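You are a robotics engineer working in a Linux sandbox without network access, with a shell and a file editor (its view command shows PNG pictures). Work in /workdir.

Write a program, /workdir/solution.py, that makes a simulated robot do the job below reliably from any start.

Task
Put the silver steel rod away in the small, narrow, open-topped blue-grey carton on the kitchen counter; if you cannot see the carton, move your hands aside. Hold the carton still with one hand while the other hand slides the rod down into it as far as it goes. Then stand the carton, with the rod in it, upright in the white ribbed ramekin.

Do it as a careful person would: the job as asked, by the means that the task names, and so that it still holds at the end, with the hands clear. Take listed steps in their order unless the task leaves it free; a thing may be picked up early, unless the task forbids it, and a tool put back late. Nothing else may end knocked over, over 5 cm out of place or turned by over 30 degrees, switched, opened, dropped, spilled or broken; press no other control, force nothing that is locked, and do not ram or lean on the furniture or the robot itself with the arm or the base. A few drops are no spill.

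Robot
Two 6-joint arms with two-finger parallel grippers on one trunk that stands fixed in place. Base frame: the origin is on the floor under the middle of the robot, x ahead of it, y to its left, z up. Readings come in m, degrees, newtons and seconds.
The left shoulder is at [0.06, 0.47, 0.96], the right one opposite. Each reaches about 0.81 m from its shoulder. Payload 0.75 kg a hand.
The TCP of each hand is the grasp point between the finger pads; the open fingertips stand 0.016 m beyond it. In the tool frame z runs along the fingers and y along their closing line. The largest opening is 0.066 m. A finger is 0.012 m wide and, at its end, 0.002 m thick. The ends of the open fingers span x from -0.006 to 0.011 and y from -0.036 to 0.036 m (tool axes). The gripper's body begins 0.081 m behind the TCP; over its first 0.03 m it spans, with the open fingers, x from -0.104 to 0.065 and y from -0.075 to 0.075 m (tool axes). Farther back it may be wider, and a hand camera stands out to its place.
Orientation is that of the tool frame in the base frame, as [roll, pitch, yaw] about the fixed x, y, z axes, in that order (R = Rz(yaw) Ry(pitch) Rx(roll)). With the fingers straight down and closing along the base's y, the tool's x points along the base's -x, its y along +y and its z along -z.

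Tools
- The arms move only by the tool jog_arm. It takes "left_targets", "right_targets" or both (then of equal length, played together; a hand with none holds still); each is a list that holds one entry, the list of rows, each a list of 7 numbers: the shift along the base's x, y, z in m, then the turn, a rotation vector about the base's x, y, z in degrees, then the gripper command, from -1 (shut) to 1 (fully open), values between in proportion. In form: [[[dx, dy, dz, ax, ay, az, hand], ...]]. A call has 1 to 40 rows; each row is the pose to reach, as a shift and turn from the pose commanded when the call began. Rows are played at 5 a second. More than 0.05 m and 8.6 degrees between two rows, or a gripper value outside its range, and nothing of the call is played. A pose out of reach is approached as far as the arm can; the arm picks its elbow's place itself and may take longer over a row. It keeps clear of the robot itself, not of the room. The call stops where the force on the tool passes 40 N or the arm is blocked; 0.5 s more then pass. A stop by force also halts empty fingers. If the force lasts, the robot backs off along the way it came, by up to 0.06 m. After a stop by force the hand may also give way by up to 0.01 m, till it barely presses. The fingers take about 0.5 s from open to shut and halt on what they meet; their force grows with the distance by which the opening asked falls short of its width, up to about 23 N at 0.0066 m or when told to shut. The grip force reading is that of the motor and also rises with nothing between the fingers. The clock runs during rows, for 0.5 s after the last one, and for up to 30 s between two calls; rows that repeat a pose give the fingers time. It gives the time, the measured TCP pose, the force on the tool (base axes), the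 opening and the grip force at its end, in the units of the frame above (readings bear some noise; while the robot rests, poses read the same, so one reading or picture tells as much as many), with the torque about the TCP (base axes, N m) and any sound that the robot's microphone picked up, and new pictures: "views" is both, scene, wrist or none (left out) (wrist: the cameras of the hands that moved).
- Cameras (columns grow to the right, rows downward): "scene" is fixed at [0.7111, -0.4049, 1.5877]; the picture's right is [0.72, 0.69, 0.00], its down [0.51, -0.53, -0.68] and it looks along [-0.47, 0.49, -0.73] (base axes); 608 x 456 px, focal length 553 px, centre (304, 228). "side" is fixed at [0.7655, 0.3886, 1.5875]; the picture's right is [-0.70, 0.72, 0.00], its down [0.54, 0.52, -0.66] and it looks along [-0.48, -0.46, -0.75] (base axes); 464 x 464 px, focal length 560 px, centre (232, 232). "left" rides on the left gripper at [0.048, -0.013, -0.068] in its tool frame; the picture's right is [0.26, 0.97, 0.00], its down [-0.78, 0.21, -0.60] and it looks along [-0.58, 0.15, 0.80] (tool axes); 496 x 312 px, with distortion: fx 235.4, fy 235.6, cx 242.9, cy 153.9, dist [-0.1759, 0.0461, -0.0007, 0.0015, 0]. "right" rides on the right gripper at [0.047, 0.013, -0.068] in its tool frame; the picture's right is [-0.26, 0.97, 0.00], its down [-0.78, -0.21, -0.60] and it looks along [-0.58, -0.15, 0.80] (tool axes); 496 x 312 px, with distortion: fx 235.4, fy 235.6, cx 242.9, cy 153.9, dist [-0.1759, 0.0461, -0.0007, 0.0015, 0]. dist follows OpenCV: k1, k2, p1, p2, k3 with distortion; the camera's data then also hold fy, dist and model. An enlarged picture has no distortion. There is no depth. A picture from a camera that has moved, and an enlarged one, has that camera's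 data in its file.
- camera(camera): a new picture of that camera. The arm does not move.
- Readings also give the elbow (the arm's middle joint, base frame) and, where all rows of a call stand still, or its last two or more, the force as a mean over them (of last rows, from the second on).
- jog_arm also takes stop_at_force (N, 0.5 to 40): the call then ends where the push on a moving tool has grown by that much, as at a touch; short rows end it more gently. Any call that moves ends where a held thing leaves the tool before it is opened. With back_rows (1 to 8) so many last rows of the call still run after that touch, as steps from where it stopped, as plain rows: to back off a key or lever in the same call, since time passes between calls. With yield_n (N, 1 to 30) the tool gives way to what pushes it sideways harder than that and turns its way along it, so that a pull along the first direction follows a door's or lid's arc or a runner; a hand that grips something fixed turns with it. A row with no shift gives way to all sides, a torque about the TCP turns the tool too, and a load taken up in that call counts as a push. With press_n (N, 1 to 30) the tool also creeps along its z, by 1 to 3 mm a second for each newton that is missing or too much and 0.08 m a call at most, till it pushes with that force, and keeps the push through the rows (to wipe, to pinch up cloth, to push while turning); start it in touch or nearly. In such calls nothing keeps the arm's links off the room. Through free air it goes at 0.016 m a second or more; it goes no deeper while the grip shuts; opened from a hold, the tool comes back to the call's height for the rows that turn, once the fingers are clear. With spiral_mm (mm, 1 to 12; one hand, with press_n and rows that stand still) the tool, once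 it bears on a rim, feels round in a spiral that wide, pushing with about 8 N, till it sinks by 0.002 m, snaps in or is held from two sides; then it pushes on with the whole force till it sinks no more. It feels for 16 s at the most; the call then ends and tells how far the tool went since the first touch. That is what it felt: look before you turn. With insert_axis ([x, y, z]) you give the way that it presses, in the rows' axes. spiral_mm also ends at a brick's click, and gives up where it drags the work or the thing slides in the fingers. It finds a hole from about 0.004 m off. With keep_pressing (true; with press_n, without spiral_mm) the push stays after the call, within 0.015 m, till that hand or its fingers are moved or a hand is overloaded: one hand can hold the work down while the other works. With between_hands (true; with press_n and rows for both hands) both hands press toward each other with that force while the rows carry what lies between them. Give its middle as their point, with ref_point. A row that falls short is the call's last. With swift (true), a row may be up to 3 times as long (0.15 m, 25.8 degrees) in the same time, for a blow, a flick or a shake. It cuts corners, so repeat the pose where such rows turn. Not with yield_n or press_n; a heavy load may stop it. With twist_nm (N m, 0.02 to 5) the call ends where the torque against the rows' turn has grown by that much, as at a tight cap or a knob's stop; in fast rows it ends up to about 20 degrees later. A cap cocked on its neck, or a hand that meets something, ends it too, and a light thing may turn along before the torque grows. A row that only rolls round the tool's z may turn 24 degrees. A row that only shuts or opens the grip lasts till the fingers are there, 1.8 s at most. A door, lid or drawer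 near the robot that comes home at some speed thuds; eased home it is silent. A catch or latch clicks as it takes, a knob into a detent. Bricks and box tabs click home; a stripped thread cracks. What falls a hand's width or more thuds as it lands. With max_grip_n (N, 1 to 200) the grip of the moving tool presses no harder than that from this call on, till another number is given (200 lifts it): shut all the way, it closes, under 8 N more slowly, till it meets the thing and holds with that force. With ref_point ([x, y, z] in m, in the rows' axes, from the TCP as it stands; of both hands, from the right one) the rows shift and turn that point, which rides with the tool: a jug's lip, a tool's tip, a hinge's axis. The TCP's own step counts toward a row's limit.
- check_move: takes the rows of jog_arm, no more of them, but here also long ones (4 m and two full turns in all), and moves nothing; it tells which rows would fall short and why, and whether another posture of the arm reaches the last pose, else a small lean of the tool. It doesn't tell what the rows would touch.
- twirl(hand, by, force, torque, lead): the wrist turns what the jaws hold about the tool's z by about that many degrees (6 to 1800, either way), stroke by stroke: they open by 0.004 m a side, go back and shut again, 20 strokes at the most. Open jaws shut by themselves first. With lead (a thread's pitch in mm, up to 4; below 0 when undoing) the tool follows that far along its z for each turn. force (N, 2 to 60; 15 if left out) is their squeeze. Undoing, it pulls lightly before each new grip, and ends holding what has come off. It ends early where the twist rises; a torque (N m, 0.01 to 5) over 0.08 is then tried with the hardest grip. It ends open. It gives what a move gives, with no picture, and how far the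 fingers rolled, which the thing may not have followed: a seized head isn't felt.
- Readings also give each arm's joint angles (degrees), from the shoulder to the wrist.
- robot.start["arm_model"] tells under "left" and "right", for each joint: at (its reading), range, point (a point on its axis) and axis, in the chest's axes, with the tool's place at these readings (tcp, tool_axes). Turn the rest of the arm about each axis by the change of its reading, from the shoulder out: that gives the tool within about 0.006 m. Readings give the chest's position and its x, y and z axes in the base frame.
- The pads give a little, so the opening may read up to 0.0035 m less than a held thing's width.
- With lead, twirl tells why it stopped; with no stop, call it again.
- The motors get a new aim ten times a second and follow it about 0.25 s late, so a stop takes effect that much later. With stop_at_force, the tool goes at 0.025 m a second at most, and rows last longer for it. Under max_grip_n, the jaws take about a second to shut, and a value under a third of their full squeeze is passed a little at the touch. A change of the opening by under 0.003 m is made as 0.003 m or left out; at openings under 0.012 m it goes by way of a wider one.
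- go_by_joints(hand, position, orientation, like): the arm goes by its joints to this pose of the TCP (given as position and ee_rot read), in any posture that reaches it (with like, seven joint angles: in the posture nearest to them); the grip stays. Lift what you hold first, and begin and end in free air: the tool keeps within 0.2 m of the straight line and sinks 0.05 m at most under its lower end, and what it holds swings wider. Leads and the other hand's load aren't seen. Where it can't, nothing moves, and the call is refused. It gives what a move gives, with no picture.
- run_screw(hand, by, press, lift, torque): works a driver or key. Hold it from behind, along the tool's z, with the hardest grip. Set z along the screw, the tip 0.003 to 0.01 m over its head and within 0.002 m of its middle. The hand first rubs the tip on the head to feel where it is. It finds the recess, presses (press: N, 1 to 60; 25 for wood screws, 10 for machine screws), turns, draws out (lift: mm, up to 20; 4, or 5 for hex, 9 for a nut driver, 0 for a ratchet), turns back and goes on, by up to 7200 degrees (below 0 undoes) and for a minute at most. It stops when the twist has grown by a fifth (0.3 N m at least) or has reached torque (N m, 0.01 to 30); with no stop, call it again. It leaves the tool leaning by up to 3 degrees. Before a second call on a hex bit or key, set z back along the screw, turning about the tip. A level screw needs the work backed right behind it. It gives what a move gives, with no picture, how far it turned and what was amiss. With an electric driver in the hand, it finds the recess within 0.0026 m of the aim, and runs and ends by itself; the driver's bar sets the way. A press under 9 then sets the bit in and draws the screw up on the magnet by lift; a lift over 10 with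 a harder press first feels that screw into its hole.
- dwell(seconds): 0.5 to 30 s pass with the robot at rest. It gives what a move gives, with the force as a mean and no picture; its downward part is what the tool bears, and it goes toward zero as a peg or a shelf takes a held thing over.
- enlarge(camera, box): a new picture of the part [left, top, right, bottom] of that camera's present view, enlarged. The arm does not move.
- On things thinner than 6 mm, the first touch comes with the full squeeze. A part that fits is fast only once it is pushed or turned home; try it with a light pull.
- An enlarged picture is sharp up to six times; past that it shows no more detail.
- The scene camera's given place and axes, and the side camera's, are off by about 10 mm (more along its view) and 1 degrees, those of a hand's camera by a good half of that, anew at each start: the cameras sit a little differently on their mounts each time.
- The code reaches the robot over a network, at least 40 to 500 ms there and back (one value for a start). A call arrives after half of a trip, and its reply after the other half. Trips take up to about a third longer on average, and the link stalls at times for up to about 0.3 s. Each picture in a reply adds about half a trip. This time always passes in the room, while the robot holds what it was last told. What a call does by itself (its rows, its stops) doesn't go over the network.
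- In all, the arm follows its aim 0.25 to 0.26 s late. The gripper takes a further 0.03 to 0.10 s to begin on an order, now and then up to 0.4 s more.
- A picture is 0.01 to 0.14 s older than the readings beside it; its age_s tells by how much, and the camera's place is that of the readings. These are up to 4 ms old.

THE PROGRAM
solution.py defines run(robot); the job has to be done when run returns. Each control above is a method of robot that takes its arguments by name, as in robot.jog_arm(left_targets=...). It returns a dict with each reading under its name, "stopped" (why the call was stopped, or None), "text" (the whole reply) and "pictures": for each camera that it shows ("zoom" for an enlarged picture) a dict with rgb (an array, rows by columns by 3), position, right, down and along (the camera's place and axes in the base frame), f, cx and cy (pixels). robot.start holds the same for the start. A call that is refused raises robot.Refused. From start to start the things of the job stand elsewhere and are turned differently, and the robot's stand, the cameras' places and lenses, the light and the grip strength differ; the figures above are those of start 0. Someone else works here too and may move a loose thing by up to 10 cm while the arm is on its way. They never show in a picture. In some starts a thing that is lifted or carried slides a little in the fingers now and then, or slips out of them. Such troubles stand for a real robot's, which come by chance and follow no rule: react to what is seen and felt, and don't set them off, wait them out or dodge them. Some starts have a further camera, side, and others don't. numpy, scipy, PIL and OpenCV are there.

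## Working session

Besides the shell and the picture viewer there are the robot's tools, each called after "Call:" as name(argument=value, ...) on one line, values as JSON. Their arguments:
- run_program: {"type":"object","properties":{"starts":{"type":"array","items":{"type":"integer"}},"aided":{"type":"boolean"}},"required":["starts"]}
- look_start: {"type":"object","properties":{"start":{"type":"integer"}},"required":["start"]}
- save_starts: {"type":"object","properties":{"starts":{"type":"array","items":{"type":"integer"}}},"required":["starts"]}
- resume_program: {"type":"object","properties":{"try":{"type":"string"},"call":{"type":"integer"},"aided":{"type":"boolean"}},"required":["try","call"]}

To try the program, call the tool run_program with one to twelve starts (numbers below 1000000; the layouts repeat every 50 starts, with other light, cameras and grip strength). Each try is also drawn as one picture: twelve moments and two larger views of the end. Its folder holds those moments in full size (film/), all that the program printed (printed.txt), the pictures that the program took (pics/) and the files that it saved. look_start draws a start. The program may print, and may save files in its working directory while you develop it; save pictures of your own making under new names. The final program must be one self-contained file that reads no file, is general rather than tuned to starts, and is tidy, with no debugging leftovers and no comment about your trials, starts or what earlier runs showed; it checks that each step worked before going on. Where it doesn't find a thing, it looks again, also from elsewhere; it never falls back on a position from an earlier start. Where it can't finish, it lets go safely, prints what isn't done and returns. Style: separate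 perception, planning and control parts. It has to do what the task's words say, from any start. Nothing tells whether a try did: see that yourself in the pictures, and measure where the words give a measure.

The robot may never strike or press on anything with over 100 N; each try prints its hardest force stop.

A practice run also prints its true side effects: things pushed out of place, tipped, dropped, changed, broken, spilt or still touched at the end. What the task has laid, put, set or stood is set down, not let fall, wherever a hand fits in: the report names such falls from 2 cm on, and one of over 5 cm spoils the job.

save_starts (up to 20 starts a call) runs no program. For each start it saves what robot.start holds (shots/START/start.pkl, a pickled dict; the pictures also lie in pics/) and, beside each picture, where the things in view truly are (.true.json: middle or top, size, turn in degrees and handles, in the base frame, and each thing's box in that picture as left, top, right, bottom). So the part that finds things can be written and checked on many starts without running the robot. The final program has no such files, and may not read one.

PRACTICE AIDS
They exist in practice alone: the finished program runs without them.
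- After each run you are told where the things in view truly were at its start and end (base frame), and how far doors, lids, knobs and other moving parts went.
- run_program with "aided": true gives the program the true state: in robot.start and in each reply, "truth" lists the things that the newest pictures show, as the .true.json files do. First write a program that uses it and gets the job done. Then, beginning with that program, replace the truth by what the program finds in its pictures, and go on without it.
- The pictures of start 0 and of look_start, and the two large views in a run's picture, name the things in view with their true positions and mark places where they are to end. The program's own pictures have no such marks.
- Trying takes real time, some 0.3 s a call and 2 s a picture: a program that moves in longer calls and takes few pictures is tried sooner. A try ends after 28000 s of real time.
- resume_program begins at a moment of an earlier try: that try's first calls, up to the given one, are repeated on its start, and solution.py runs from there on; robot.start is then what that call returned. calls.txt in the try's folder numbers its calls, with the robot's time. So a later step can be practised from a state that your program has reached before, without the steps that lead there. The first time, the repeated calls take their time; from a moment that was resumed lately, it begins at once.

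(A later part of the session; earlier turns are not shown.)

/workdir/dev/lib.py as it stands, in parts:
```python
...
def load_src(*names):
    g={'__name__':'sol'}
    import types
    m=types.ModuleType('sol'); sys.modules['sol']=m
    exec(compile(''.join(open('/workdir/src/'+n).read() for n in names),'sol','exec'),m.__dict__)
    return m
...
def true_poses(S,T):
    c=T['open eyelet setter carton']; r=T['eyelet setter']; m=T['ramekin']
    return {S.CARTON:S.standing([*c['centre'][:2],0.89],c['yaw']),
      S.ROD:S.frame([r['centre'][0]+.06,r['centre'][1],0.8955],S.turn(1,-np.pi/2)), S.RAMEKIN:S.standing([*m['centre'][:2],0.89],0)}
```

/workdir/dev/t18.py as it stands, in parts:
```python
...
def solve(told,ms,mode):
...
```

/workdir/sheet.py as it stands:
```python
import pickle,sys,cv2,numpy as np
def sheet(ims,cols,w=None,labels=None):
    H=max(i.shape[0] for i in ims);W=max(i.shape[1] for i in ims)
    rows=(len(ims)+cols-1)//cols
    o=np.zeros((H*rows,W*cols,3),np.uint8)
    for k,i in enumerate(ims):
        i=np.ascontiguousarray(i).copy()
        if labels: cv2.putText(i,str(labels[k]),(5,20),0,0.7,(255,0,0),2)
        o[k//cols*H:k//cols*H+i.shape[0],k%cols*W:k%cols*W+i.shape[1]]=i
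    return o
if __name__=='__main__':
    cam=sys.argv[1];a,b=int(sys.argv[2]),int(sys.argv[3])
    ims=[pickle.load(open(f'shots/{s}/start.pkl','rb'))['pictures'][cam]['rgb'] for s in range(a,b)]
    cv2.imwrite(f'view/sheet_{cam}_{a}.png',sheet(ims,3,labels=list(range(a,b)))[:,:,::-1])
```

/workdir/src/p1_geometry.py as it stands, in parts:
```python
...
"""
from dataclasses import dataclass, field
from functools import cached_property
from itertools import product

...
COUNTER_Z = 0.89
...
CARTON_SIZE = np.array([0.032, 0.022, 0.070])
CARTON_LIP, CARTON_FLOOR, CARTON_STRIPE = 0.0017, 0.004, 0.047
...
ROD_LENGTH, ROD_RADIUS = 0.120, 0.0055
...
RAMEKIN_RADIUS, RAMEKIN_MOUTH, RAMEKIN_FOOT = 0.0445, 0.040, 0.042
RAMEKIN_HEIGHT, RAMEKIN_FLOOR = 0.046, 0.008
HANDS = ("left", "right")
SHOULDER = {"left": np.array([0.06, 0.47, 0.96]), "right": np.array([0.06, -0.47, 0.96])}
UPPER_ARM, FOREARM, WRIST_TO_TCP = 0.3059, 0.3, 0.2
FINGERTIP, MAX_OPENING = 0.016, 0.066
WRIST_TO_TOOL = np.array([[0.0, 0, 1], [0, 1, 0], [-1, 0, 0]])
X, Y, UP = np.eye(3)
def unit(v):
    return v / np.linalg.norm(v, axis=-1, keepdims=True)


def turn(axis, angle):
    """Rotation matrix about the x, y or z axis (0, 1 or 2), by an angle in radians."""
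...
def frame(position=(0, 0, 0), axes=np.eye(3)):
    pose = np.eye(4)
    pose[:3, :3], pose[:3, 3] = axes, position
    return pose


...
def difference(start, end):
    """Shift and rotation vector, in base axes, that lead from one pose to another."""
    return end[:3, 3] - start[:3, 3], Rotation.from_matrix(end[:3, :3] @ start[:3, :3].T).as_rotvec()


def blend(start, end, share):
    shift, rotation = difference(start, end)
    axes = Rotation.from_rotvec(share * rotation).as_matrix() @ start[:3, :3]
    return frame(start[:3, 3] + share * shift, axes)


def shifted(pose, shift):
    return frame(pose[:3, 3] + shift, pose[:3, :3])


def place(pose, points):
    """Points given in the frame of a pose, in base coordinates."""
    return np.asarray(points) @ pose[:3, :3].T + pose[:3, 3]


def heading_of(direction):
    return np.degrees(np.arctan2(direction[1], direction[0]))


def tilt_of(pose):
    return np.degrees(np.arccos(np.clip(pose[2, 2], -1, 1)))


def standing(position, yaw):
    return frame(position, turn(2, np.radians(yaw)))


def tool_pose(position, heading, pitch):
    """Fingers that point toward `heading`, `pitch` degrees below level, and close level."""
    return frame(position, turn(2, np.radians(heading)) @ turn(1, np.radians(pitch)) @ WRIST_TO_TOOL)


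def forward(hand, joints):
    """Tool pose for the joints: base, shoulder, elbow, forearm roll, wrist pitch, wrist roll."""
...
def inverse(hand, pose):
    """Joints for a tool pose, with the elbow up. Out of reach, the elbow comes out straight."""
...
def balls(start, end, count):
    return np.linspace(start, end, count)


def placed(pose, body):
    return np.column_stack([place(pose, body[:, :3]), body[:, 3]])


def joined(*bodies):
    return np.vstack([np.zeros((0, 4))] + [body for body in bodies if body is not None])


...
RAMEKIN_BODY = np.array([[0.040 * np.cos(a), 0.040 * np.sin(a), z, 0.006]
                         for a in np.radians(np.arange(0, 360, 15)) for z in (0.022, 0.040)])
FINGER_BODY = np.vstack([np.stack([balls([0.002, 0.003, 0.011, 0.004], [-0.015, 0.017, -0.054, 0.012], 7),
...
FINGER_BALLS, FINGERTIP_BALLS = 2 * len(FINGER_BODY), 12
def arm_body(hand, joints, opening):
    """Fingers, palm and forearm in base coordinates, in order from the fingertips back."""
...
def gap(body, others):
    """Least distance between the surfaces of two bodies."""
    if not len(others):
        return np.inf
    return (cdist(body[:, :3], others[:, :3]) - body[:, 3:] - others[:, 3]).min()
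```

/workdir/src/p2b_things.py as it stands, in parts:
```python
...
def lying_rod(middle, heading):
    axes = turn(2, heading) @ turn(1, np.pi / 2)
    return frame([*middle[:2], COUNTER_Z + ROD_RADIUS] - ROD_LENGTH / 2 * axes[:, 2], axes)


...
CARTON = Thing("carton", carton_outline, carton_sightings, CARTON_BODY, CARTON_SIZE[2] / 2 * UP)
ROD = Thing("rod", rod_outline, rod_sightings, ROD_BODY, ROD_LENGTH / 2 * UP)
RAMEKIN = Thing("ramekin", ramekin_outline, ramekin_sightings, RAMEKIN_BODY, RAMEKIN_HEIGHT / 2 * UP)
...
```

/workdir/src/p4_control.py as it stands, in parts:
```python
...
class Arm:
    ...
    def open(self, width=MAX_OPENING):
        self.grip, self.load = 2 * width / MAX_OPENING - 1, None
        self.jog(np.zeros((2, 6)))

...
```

View /workdir/view/a.png

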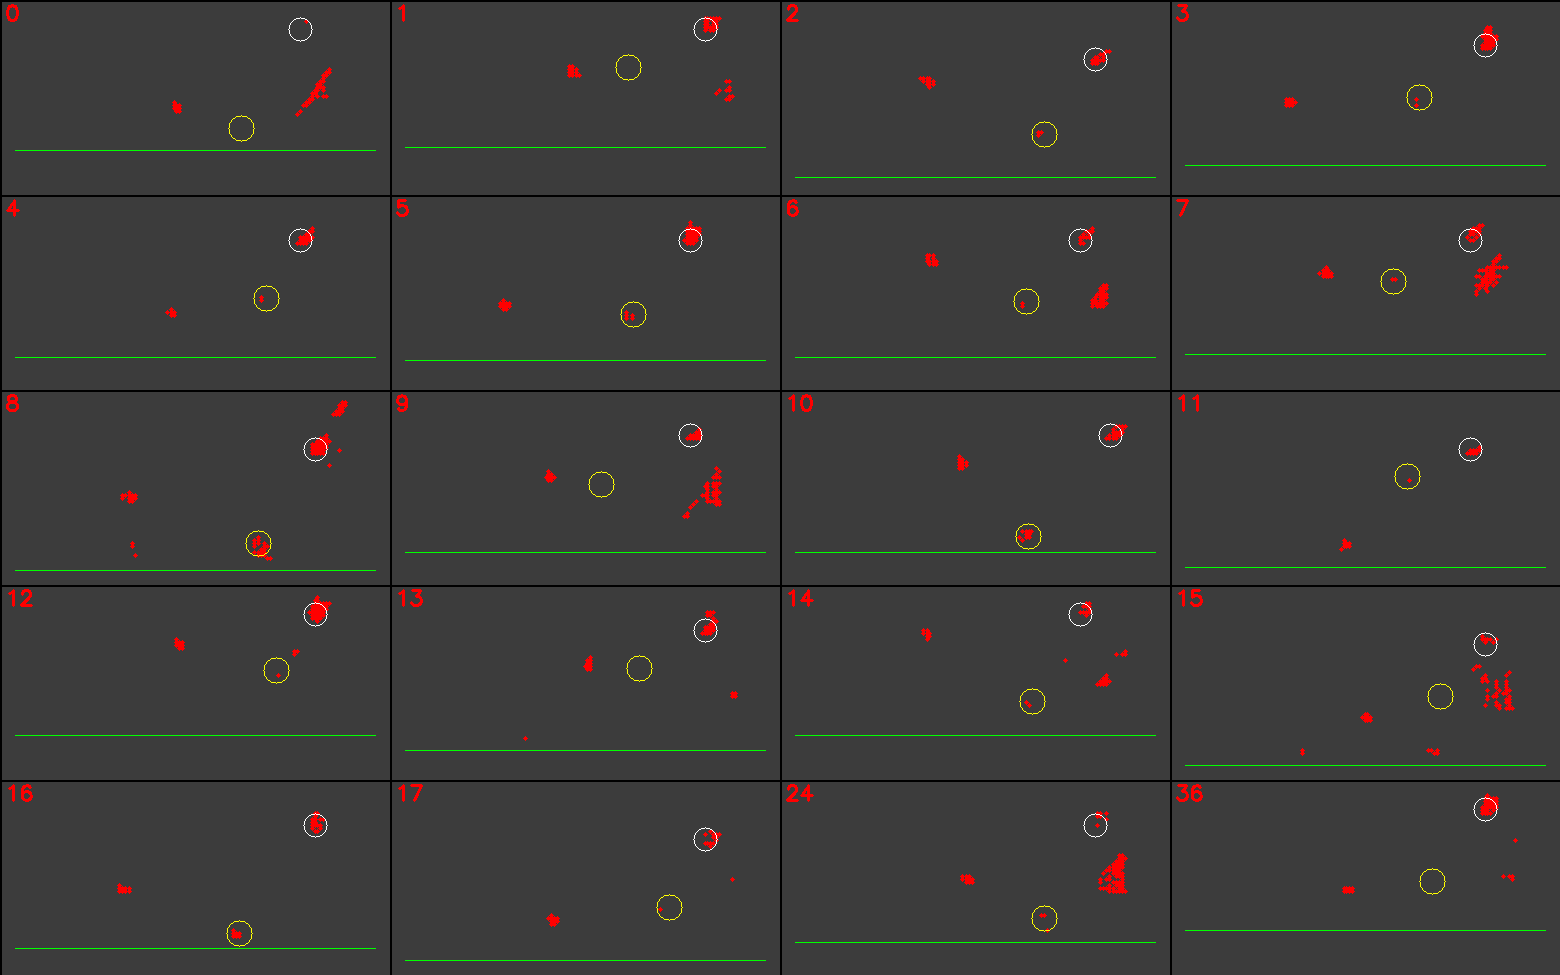

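```bash
cd /workdir; python - <<'EOF'
s=open('src/p1_geometry.py').read()
s=s.replace('''for a in np.radians(np.arange(0, 360, 15)) for z in (0.022, 0.040)])''','''for a in np.radians(np.arange(0, 360, 15)) for z in (0.008, 0.019, 0.030, 0.040)])''')
s=s.replace("FINGERTIP, MAX_OPENING = 0.016, 0.066","FINGERTIP, MAX_OPENING = 0.016, 0.066\nPAD = np.array([0.004, 0, 0.009])  # where the fingers pinch, in the tool frame")
s=s.replace("from dataclasses import dataclass, field","from copy import copy\nfrom dataclasses import dataclass, field, replace")
open('src/p1_geometry.py','w').write(s)
EOF
cat > src/p3_planning.py <<'EOF'
# ======================================================================================
# Planning
# ======================================================================================

MIRROR = {"right": np.ones(6), "left": np.array([-1, 1, 1, -1, 1, -1])}
PARKED = {"left": np.radians([-5, -104, 88, 0, 106, 0]), "right": np.radians([-35, -104, 88, 0, 106, 0])}
# Right-arm postures that look down on the work area and between them turn every joint.
SURVEY = np.radians([[42, -76, 72, 0, 94, 42], [29, -51, 50, 52, 68, 130], [36, -66, 75, 58, 58, 35],
                     [61, -66, 60, -30, 96, -2], [62, -50, 48, -48, 76, -125], [27, -52, 42, 27, 84, -150]])
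# Joint limits, which also keep the elbow and the wrist from getting straight.
LOWEST, HIGHEST = np.radians([[-150, -130, 14, -160, 13, -172], [150, 30, 150, 160, 119, 172]])
COMFORT = np.radians([20, 20, 30, 30, 22, 25])
HOLD_HEIGHT, ROD_GRIP = 0.048, 0.032  # where the pads go: above the carton's base, below the rod's head
HOVER = 0.012


@dataclass
class World:
    """What the robot believes about the counter."""

    front: float
    clutter: np.ndarray
    poses: dict = field(default_factory=dict)

    def with_pose(self, thing, pose):
        """The world after a thing, with what is in it, has moved."""
        move = pose @ np.linalg.inv(self.poses[thing])
        return replace(self, poses=self.poses | {part: move @ self.poses[part] for part in self.group(thing)})

    def body(self, *things):
        return joined(*(placed(self.poses[thing], thing.body) for thing in things if thing in self.poses))

    def body_without(self, *things):
        return self.body(*(thing for thing in self.poses if thing not in things))

    def group(self, thing):
        return (CARTON, ROD) if thing is CARTON and self.rod_depth > 0.02 else (thing,)

    @property
    def rod_depth(self):
        """How far the rod reaches into the carton."""
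        if CARTON not in self.poses or ROD not in self.poses:
            return 0
        ends = place(np.linalg.solve(self.poses[CARTON], self.poses[ROD]), [0 * UP, ROD_LENGTH * UP])
        end = ends[ends[:, 2].argmin()]
        within = (np.abs(end[:2]) < CARTON_SIZE[:2] / 2 + 0.002).all() and end[2] > -0.01
        return max(CARTON_SIZE[2] - end[2], 0) if within else 0

    @property
    def rod_is_home(self):
        return self.rod_depth > CARTON_SIZE[2] - CARTON_FLOOR - 0.008

    @property
    def carton_stands(self):
        return CARTON in self.poses and tilt_of(self.poses[CARTON]) < 8

    @property
    def carton_in_ramekin(self):
        return (CARTON in self.poses and RAMEKIN in self.poses
                and np.linalg.norm((self.poses[CARTON] - self.poses[RAMEKIN])[:2, 3]) < RAMEKIN_MOUTH - 0.01)


@dataclass
class Grasp:
    hand: str
    thing: Thing
    offset: np.ndarray  # the tool's pose in the frame of the thing
    width: float
    cost: float = 0.0

    @property
    def opening(self):
        return self.width + 0.028


def straight(hand, poses):
    """Joint positions along straight moves of the tool from each pose to the next."""
    yield inverse(hand, poses[0])
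    for start, end in zip(poses, poses[1:]):
        shift, rotation = difference(start, end)
        count = int(max(np.linalg.norm(shift) / 0.02, np.linalg.norm(rotation) / 0.15)) + 1
        for step in range(count):
            yield inverse(hand, blend(start, end, (step + 1) / count))


def strain(joints):
    """0 for an easy posture, more near the limits and infinite beyond them."""
    room = np.minimum(joints - LOWEST, HIGHEST - joints)
    return np.sum(np.maximum(0, 1 - room / COMFORT) ** 2) if room.min() > 0 else np.inf


def path_cost(world, hand, path, opening, obstacles, between=joined(), load=joined(), margin=0.004):
    """The worst strain and tightness on a path. `between` may be between the fingers, `load` rides in them."""
    postures, worst = [], 0
    for joints in path:
        worst = max(worst, strain(joints))
        if worst == np.inf or (postures and np.abs(joints - postures[-1]).max() > 0.5):
            return np.inf
        postures.append(joints)
    least, near_clutter = np.inf, False
    for joints in postures[::-1]:
        body, held = arm_body(hand, joints, opening), placed(forward(hand, joints), load)
        height = (body[FINGERTIP_BALLS:, 2] - body[FINGERTIP_BALLS:, 3]).min() - COUNTER_Z
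        least = min(least, height, gap(joined(body, held), obstacles), gap(body[FINGER_BALLS:], between))
        if least < margin or (held[:, 2] - held[:, 3]).min(initial=np.inf) < COUNTER_Z - 0.003:
            return np.inf
        near_clutter = near_clutter or gap(body, world.clutter) < 0
    return worst + max(0, 1 - (least - margin) / 0.012) ** 2 + 2 * near_clutter


def cheapest(options, limit=None):
    """Of pairs of a cost and a choice, the cheapest one, looking at `limit` possible ones at most."""
    possible = islice((option for option in options if option[0] < np.inf), limit)
    return min(possible, key=lambda option: option[0], default=(np.inf, None))


def way_in(hand, pose):
    """Tool poses that lead to a grasp: high above it, close before it, and there."""
    near = shifted(pose, -0.045 * pose[:3, 2])
    inward = unit((SHOULDER[hand] - near[:3, 3]) * [1, 1, 0])
    return [shifted(near, 0.05 * UP + 0.012 * inward), near, pose]


def route(world, hand, start, end, opening, obstacles, load=joined()):
    """Joint positions that lead through free air from one posture to another, or None."""
    def raised(joints, height):
        pose = forward(hand, joints)
        return inverse(hand, shifted(pose, height * (UP + 0.5 * unit(SHOULDER[hand] - pose[:3, 3]))))

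    def cost(corners):
        path = np.vstack([np.linspace(a, b, int(np.abs(a - b).max() / 0.08) + 2)
                          for a, b in zip([start, *corners], corners)])
        away = np.minimum(np.abs(path - start).max(1), np.abs(path - end).max(1)) > 0.12
        gaps = [clearance(joints) for joints in path[away]]
        return np.inf if min(gaps, default=1) < 0.008 else len(corners) + 200 * max(0, 0.03 - min(gaps, default=1))

    def clearance(joints):
        body = joined(arm_body(hand, joints, opening), placed(forward(hand, joints), load))
        return min(gap(body, obstacles), (body[:, 2] - body[:, 3]).min() - COUNTER_Z,
                   max(gap(body, world.clutter), 0.01))

    home = SURVEY[0] * MIRROR[hand]
    detours = [[], [home], [raised(home, 0.06)]]
    for height in (0.04, 0.08):
        leave, arrive = raised(start, height), raised(end, height)
        detours += [[leave], [arrive], [leave, arrive], [leave, home, arrive]]
    return cheapest((cost([*detour, end]), [*detour, end]) for detour in detours
                    if all(strain(joints) < np.inf for joints in detour))[1]


def shapes_of_grasp(thing):
    """Ways to pinch a thing: the tool's pose in its frame, the width, and how little it is liked."""
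    if thing is CARTON:
        for face, pitch, skew in product(range(0, 360, 90), (20, 25, 35, 45, 60, 75, 90, 105, 120, 135), (0, -18, 18)):
            offset = tool_pose(HOLD_HEIGHT * UP, face + skew, pitch) @ frame(-PAD)
            wide = face % 180 > 0
            yield offset, CARTON_SIZE[1 - wide], 0.2 * wide + 0.3 * (pitch == 20) + 0.3 * (pitch > 90) + abs(skew) / 8
    else:
        for lean, flip in product((0, -15, 15, -30, 30, -45, 45), (np.pi, 0)):
            reach = FINGERTIP - ROD_RADIUS + 0.001 + abs(lean) * 0.00005
            offset = tool_pose(ROD_GRIP * UP, 0, lean) @ frame(axes=turn(2, flip)) @ frame([-PAD[0], 0, -reach])
            yield offset, 2 * ROD_RADIUS, abs(lean) / 30


def grasps(world, thing, hands=HANDS, suits=lambda offset: True, beside=joined()):
    """The possible grasps of a thing where it is, the best first."""
    found = []
    for hand, (offset, width, dislike) in product(hands, SHAPES_OF_GRASP[thing]):
        pose = world.poses[thing] @ offset
        if suits(offset) and abs(pose[2, 1]) < 0.7 and strain(inverse(hand, pose)) < np.inf:
            grasp = Grasp(hand, thing, offset, width)
            obstacles = joined(world.body_without(thing), beside)
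            grasp.cost = dislike + path_cost(world, hand, straight(hand, way_in(hand, pose)), grasp.opening,
                                             obstacles, between=world.body(thing), margin=0.003)
            found.append(grasp)
    return sorted((grasp for grasp in found if grasp.cost < np.inf), key=lambda grasp: grasp.cost)


SHAPES_OF_GRASP = {thing: list(shapes_of_grasp(thing)) for thing in (CARTON, ROD)}


def plan_carry(world, grasp, goal):
    """The cost and the tool poses of the lowest way to take a grasped thing to a goal and leave it."""
    hand, group = grasp.hand, world.group(grasp.thing)
    start, end = world.poses[grasp.thing] @ grasp.offset, goal @ grasp.offset
    if strain(inverse(hand, end)) == np.inf:
        return np.inf, None
    after = world.with_pose(grasp.thing, goal)
    leaving = path_cost(world, hand, straight(hand, way_in(hand, end)), grasp.opening,
                        after.body_without(*group), between=after.body(*group), margin=0.002)
    if leaving == np.inf:
        return np.inf, None
    load, obstacles = placed(np.linalg.inv(start), world.body(*group)), world.body_without(*group)
    floors = [(body[:, 2] - body[:, 3]).min() - COUNTER_Z for body in (world.body(*group), after.body(*group))]
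    for height in (0.016, 0.036, RAMEKIN_HEIGHT + 0.013, 0.08):
        poses = [start, shifted(start, max(height - floors[0], 0) * UP),
                 shifted(end, max(height - floors[1], 0) * UP), end]
        across = path_cost(world, hand, straight(hand, poses[1:3]), grasp.width, obstacles, load=load, margin=0.008)
        if across < np.inf:
            down = path_cost(world, hand, straight(hand, poses[2:]), grasp.width, obstacles, load=load, margin=0.002)
            shift, rotation = difference(start, end)
            effort = np.linalg.norm(shift) + 0.2 * np.linalg.norm(rotation) + 5 * height
            return max(leaving, across, down) + effort, poses[1:]
    return np.inf, None


def ramekin_goals(world):
    """Poses of the carton standing in the ramekin: in its middle, or a little nearer to the arm."""
    middle = world.poses[RAMEKIN][:3, 3] + RAMEKIN_FLOOR * UP
    nearer = 0.012 * unit((SHOULDER["right"] - middle) * [1, 1, 0])
    return [(cost, standing(middle + shift, yaw))
            for cost, shift in ((0, 0), (1.5, nearer)) for yaw in range(0, 360, 12)]


def plan_delivery(world, grasp, goals):
    """The cheapest carry to any of the goals, which come with a cost of their own."""
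    def options():
        for extra, goal in goals:
            cost, poses = plan_carry(world, grasp, goal)
            yield cost + extra, (goal, poses)

    return cheapest(options())


def rod_in_carton(carton, heading, raised=0.0):
    """The rod's pose when it stands on its tip on the carton's floor, or so much higher."""
    floor = place(carton, CARTON_FLOOR * UP)
    axes = turn(2, np.radians(heading)) @ turn(0, np.pi)
    return frame(floor + (ROD_LENGTH + raised) * UP, axes)


def way_down(carton, heading, offset):
    """Tool poses for the rod: off to the side, over the carton's mouth, and all the way down."""
    depth = CARTON_SIZE[2] - CARTON_FLOOR
    over = rod_in_carton(carton, heading, depth + HOVER) @ offset
    return [shifted(over, 0.015 * UP - 0.04 * over[:3, 2]), over, rod_in_carton(carton, heading) @ offset]


def plan_insertion(world, holder, offset):
    """The cost and the heading of the left hand's best way down past the holding arm's body."""
    carton, obstacles = world.poses[CARTON], joined(world.body(RAMEKIN), holder)

    def cost(heading):
        poses = way_down(carton, heading, offset)
        if strain(inverse("left", poses[-1])) == np.inf:
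            return np.inf
        there = path_cost(world, "left", straight("left", poses), 2 * ROD_RADIUS, obstacles, between=world.body(CARTON))
        if there == np.inf:
            return np.inf
        back = straight("left", way_in("left", poses[-1]))
        return max(there, path_cost(world, "left", back, 2 * ROD_RADIUS + 0.028, obstacles))

    return cheapest((cost(heading), heading) for heading in range(-165, 60, 15))


def hold_suits(offset):
    """A hold has to come from the side, to leave the carton's mouth free."""
    return offset[2, 2] > -0.45


def rod_grasp_suits(offset):
    """With the rod upright, the hand has to point level or a little down, with its camera below."""
    return offset[2, 0] > 0.8 and offset[2, 2] > -0.3


def plan_packing(world):
    """The cost and the best pair of grasps to hold the carton where it stands and put the rod in."""
    def options():
        for hold in grasps(world, CARTON, ["right"], hold_suits)[:3]:
            holder = arm_body("right", inverse("right", world.poses[CARTON] @ hold.offset), hold.width)
            for pick in grasps(world, ROD, ["left"], rod_grasp_suits, holder)[:1]:
                cost, heading = plan_insertion(world, holder, pick.offset)
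                if cost < np.inf:
                    packed = replace(world, poses=world.poses | {ROD: rod_in_carton(world.poses[CARTON], heading)})
                    delivery = plan_delivery(packed, hold, ramekin_goals(world))[0]
                    yield hold.cost + pick.cost + cost + min(delivery, 4), (hold, pick)

    if not world.carton_stands or world.carton_in_ramekin:
        return np.inf, None
    return cheapest(options())


EOF
sed -i 's/from itertools import product/from itertools import islice, product/' src/p1_geometry.py
cat > dev/t23.py <<'EOF'
import sys,json; sys.path.insert(0,'dev')
from lib import *
S=load_src('p1_geometry.py','p2a_calib.py','p2b_things.py','p3_planning.py')
def world(s):
    T={}
    for f in glob.glob(f'shots/{s}/pics/*.true.json'):
        for t in json.load(open(f))['things']: T.setdefault(t['name'],t)
    P=true_poses(S,T); rod=T['eyelet setter']['centre']; P[S.ROD]=S.lying_rod(rod,np.pi)
    b=[rod[0]+.31,rod[1]-.6]
    return S.World(rod[0]-.08,S.balls([*b,.92,.04],[*b,1.04,.04],4),P)
if __name__=='__main__':
  for s in range(40):
    w=world(s); t=time.time(); c,p=S.plan_packing(w); t1=time.time()-t
    G=S.grasps(w,S.CARTON)
    d=lambda g:'%s h%.0f p%.0f c%.1f'%(g.hand[0],S.heading_of(np.cross((w.poses[g.thing]@g.offset)[:3,1],S.UP)),np.degrees(np.arcsin(-g.offset[2,2])),g.cost)
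    print(s,w.poses[S.CARTON][:2,3],w.poses[S.RAMEKIN][:2,3],'pack %.1f'%c,d(p[0]) if p else '','| %d'%len(G),d(G[0]) if G else None,'t %.1f %.1f'%(t1,time.time()-t-t1))
  for q in S.SURVEY: b=S.arm_body('right',q,.066); print((b[:,2]-b[:,3]).min(),S.forward('right',q)[:3,3])
EOF
python dev/t23.py
```

```text
0 [0.49  0.061] [ 0.422 -0.155] pack 2.6 r h39 p20 c0.9 | 47 r h39 p45 c0.0 t 0.6 0.1
1 [0.602 0.039] [ 0.626 -0.144] pack 5.2 r h21 p20 c2.9 | 21 l h3 p25 c0.2 t 0.2 0.0
2 [0.574 0.147] [ 0.402 -0.231] pack inf  | 31 l h-55 p60 c0.0 t 0.0 0.1
3 [0.508 0.239] [ 0.525 -0.182] pack inf  | 71 l h-48 p60 c0.0 t 0.0 0.1
4 [0.455 0.079] [ 0.504 -0.238] pack 3.7 r h33 p25 c2.4 | 64 r h51 p45 c0.0 t 0.8 0.1
5 [0.49  0.258] [ 0.452 -0.161] pack inf  | 77 l h-25 p60 c0.0 t 0.0 0.1
6 [0.624 0.135] [ 0.495 -0.17 ] pack inf  | 29 l h-87 p25 c0.1 t 0.0 0.1
7 [0.575 0.121] [ 0.562 -0.094] pack 8.1 r h35 p20 c3.8 | 37 l h-73 p25 c0.0 t 0.1 0.1
8 [0.496 0.213] [ 0.34 -0.21] pack inf  | 74 l h-44 p60 c0.0 t 0.0 0.1
9 [0.557 0.118] [ 0.536 -0.056] pack 7.4 r h62 p25 c3.3 | 28 l h-46 p60 c0.0 t 0.2 0.1
10 [0.602 0.044] [ 0.363 -0.177] pack 2.6 r h22 p20 c0.4 | 20 r h22 p25 c0.2 t 0.3 0.0
11 [0.332 0.063] [ 0.563 -0.141] pack 1.7 r h78 p20 c0.5 | 105 l h-102 p25 c0.0 t 0.6 0.2
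12 [0.654 0.046] [ 0.565 -0.272] pack inf  | 9 l h-33 p35 c0.4 t 0.0 0.0
13 [ 0.589 -0.016] [ 0.571 -0.18 ] pack inf  | 18 l h-26 p35 c0.1 t 0.0 0.0
14 [0.682 0.15 ] [ 0.463 -0.193] pack inf  | 15 l h-54 p35 c0.0 t 0.0 0.0
15 [ 0.41  -0.013] [ 0.477 -0.251] pack 1.5 r h130 p25 c0.3 | 67 r h40 p60 c0.0 t 0.7 0.1
16 [0.494 0.232] [ 0.337 -0.149] pack inf  | 73 l h-104 p25 c0.0 t 0.0 0.1
17 [0.389 0.104] [ 0.426 -0.281] pack 3.3 r h87 p25 c2.3 | 99 l h69 p90 c0.0 t 0.8 0.2
18 [0.475 0.087] [ 0.328 -0.01 ] pack 0.9 r h79 p25 c0.0 | 66 l h-101 p25 c0.0 t 0.6 0.1
19 [0.407 0.074] [ 0.584 -0.224] pack 1.4 r h21 p25 c0.0 | 99 l h21 p25 c0.0 t 0.7 0.2
20 [ 0.469 -0.035] [ 0.512 -0.124] pack 1.5 r h27 p20 c0.3 | 47 r h27 p60 c0.0 t 0.3 0.1
21 [0.413 0.145] [ 0.527 -0.262] pack inf  | 89 l h-147 p90 c0.0 t 0.0 0.2
22 [0.493 0.166] [ 0.414 -0.148] pack 7.3 r h77 p20 c3.3 | 67 l h5 p25 c0.0 t 0.2 0.1
23 [0.532 0.009] [ 0.494 -0.162] pack 2.4 r h101 p25 c0.6 | 46 r h11 p25 c0.0 t 0.2 0.1
24 [0.516 0.032] [ 0.389 -0.232] pack 1.0 r h78 p25 c0.0 | 51 l h-102 p25 c0.0 t 0.8 0.1
25 [0.461 0.164] [ 0.533 -0.148] pack inf  | 78 l h-4 p25 c0.0 t 0.0 0.1
26 [0.461 0.026] [ 0.306 -0.157] pack 1.3 r h89 p25 c0.2 | 77 l h-1 p25 c0.0 t 0.8 0.1
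27 [0.356 0.15 ] [ 0.55  -0.232] pack 3.8 r h18 p25 c0.1 | 100 l h18 p25 c0.0 t 0.6 0.2
28 [0.375 0.045] [ 0.344 -0.26 ] pack 3.8 r h79 p25 c2.6 | 95 l h-29 p60 c0.0 t 0.8 0.2
29 [0.627 0.066] [ 0.367 -0.261] pack inf  | 17 l h11 p25 c0.3 t 0.0 0.0
30 [0.444 0.066] [ 0.479 -0.142] pack 2.6 r h66 p25 c1.0 | 67 l h-24 p60 c0.0 t 0.6 0.1
31 [0.317 0.011] [ 0.552 -0.146] pack 1.1 r h125 p25 c0.0 | 128 l h-55 p60 c0.0 t 0.7 0.2
32 [0.641 0.15 ] [ 0.431 -0.07 ] pack inf  | 17 l h-25 p45 c0.2 t 0.0 0.0
33 [0.536 0.22 ] [ 0.487 -0.203] pack inf  | 68 l h-11 p60 c0.0 t 0.0 0.1
34 [0.606 0.061] [ 0.522 -0.146] pack 2.3 r h66 p20 c0.8 | 16 l h-24 p45 c0.0 t 0.3 0.0
35 [0.582 0.108] [ 0.37  -0.273] pack 7.5 r h54 p25 c3.4 | 22 l h-18 p60 c0.0 t 0.1 0.0
36 [0.481 0.053] [ 0.513 -0.226] pack 0.9 r h86 p25 c0.0 | 70 l h-94 p25 c0.0 t 0.5 0.1
37 [0.582 0.077] [ 0.546 -0.156] pack 4.2 r h64 p25 c2.8 | 29 l h-8 p25 c0.0 t 0.4 0.1
38 [0.463 0.066] [ 0.651 -0.194] pack 1.5 r h101 p25 c0.2 | 74 l h11 p25 c0.0 t 0.5 0.1
39 [0.616 0.056] [ 0.527 -0.167] pack 5.1 r h55 p25 c3.0 | 15 l h-53 p45 c0.0 t 0.4 0.0
1.0627404047910651 [ 0.337 -0.22   1.078]
1.05756862227929 [ 0.487 -0.066  1.09 ]
1.050411950980719 [ 0.389 -0.053  1.087]
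1.0658707486127366 [ 0.351 -0.151  1.097]
1.0563950377675317 [ 0.445 -0.053  1.077]
1.0501572776589094 [ 0.496 -0.147  1.082]
```

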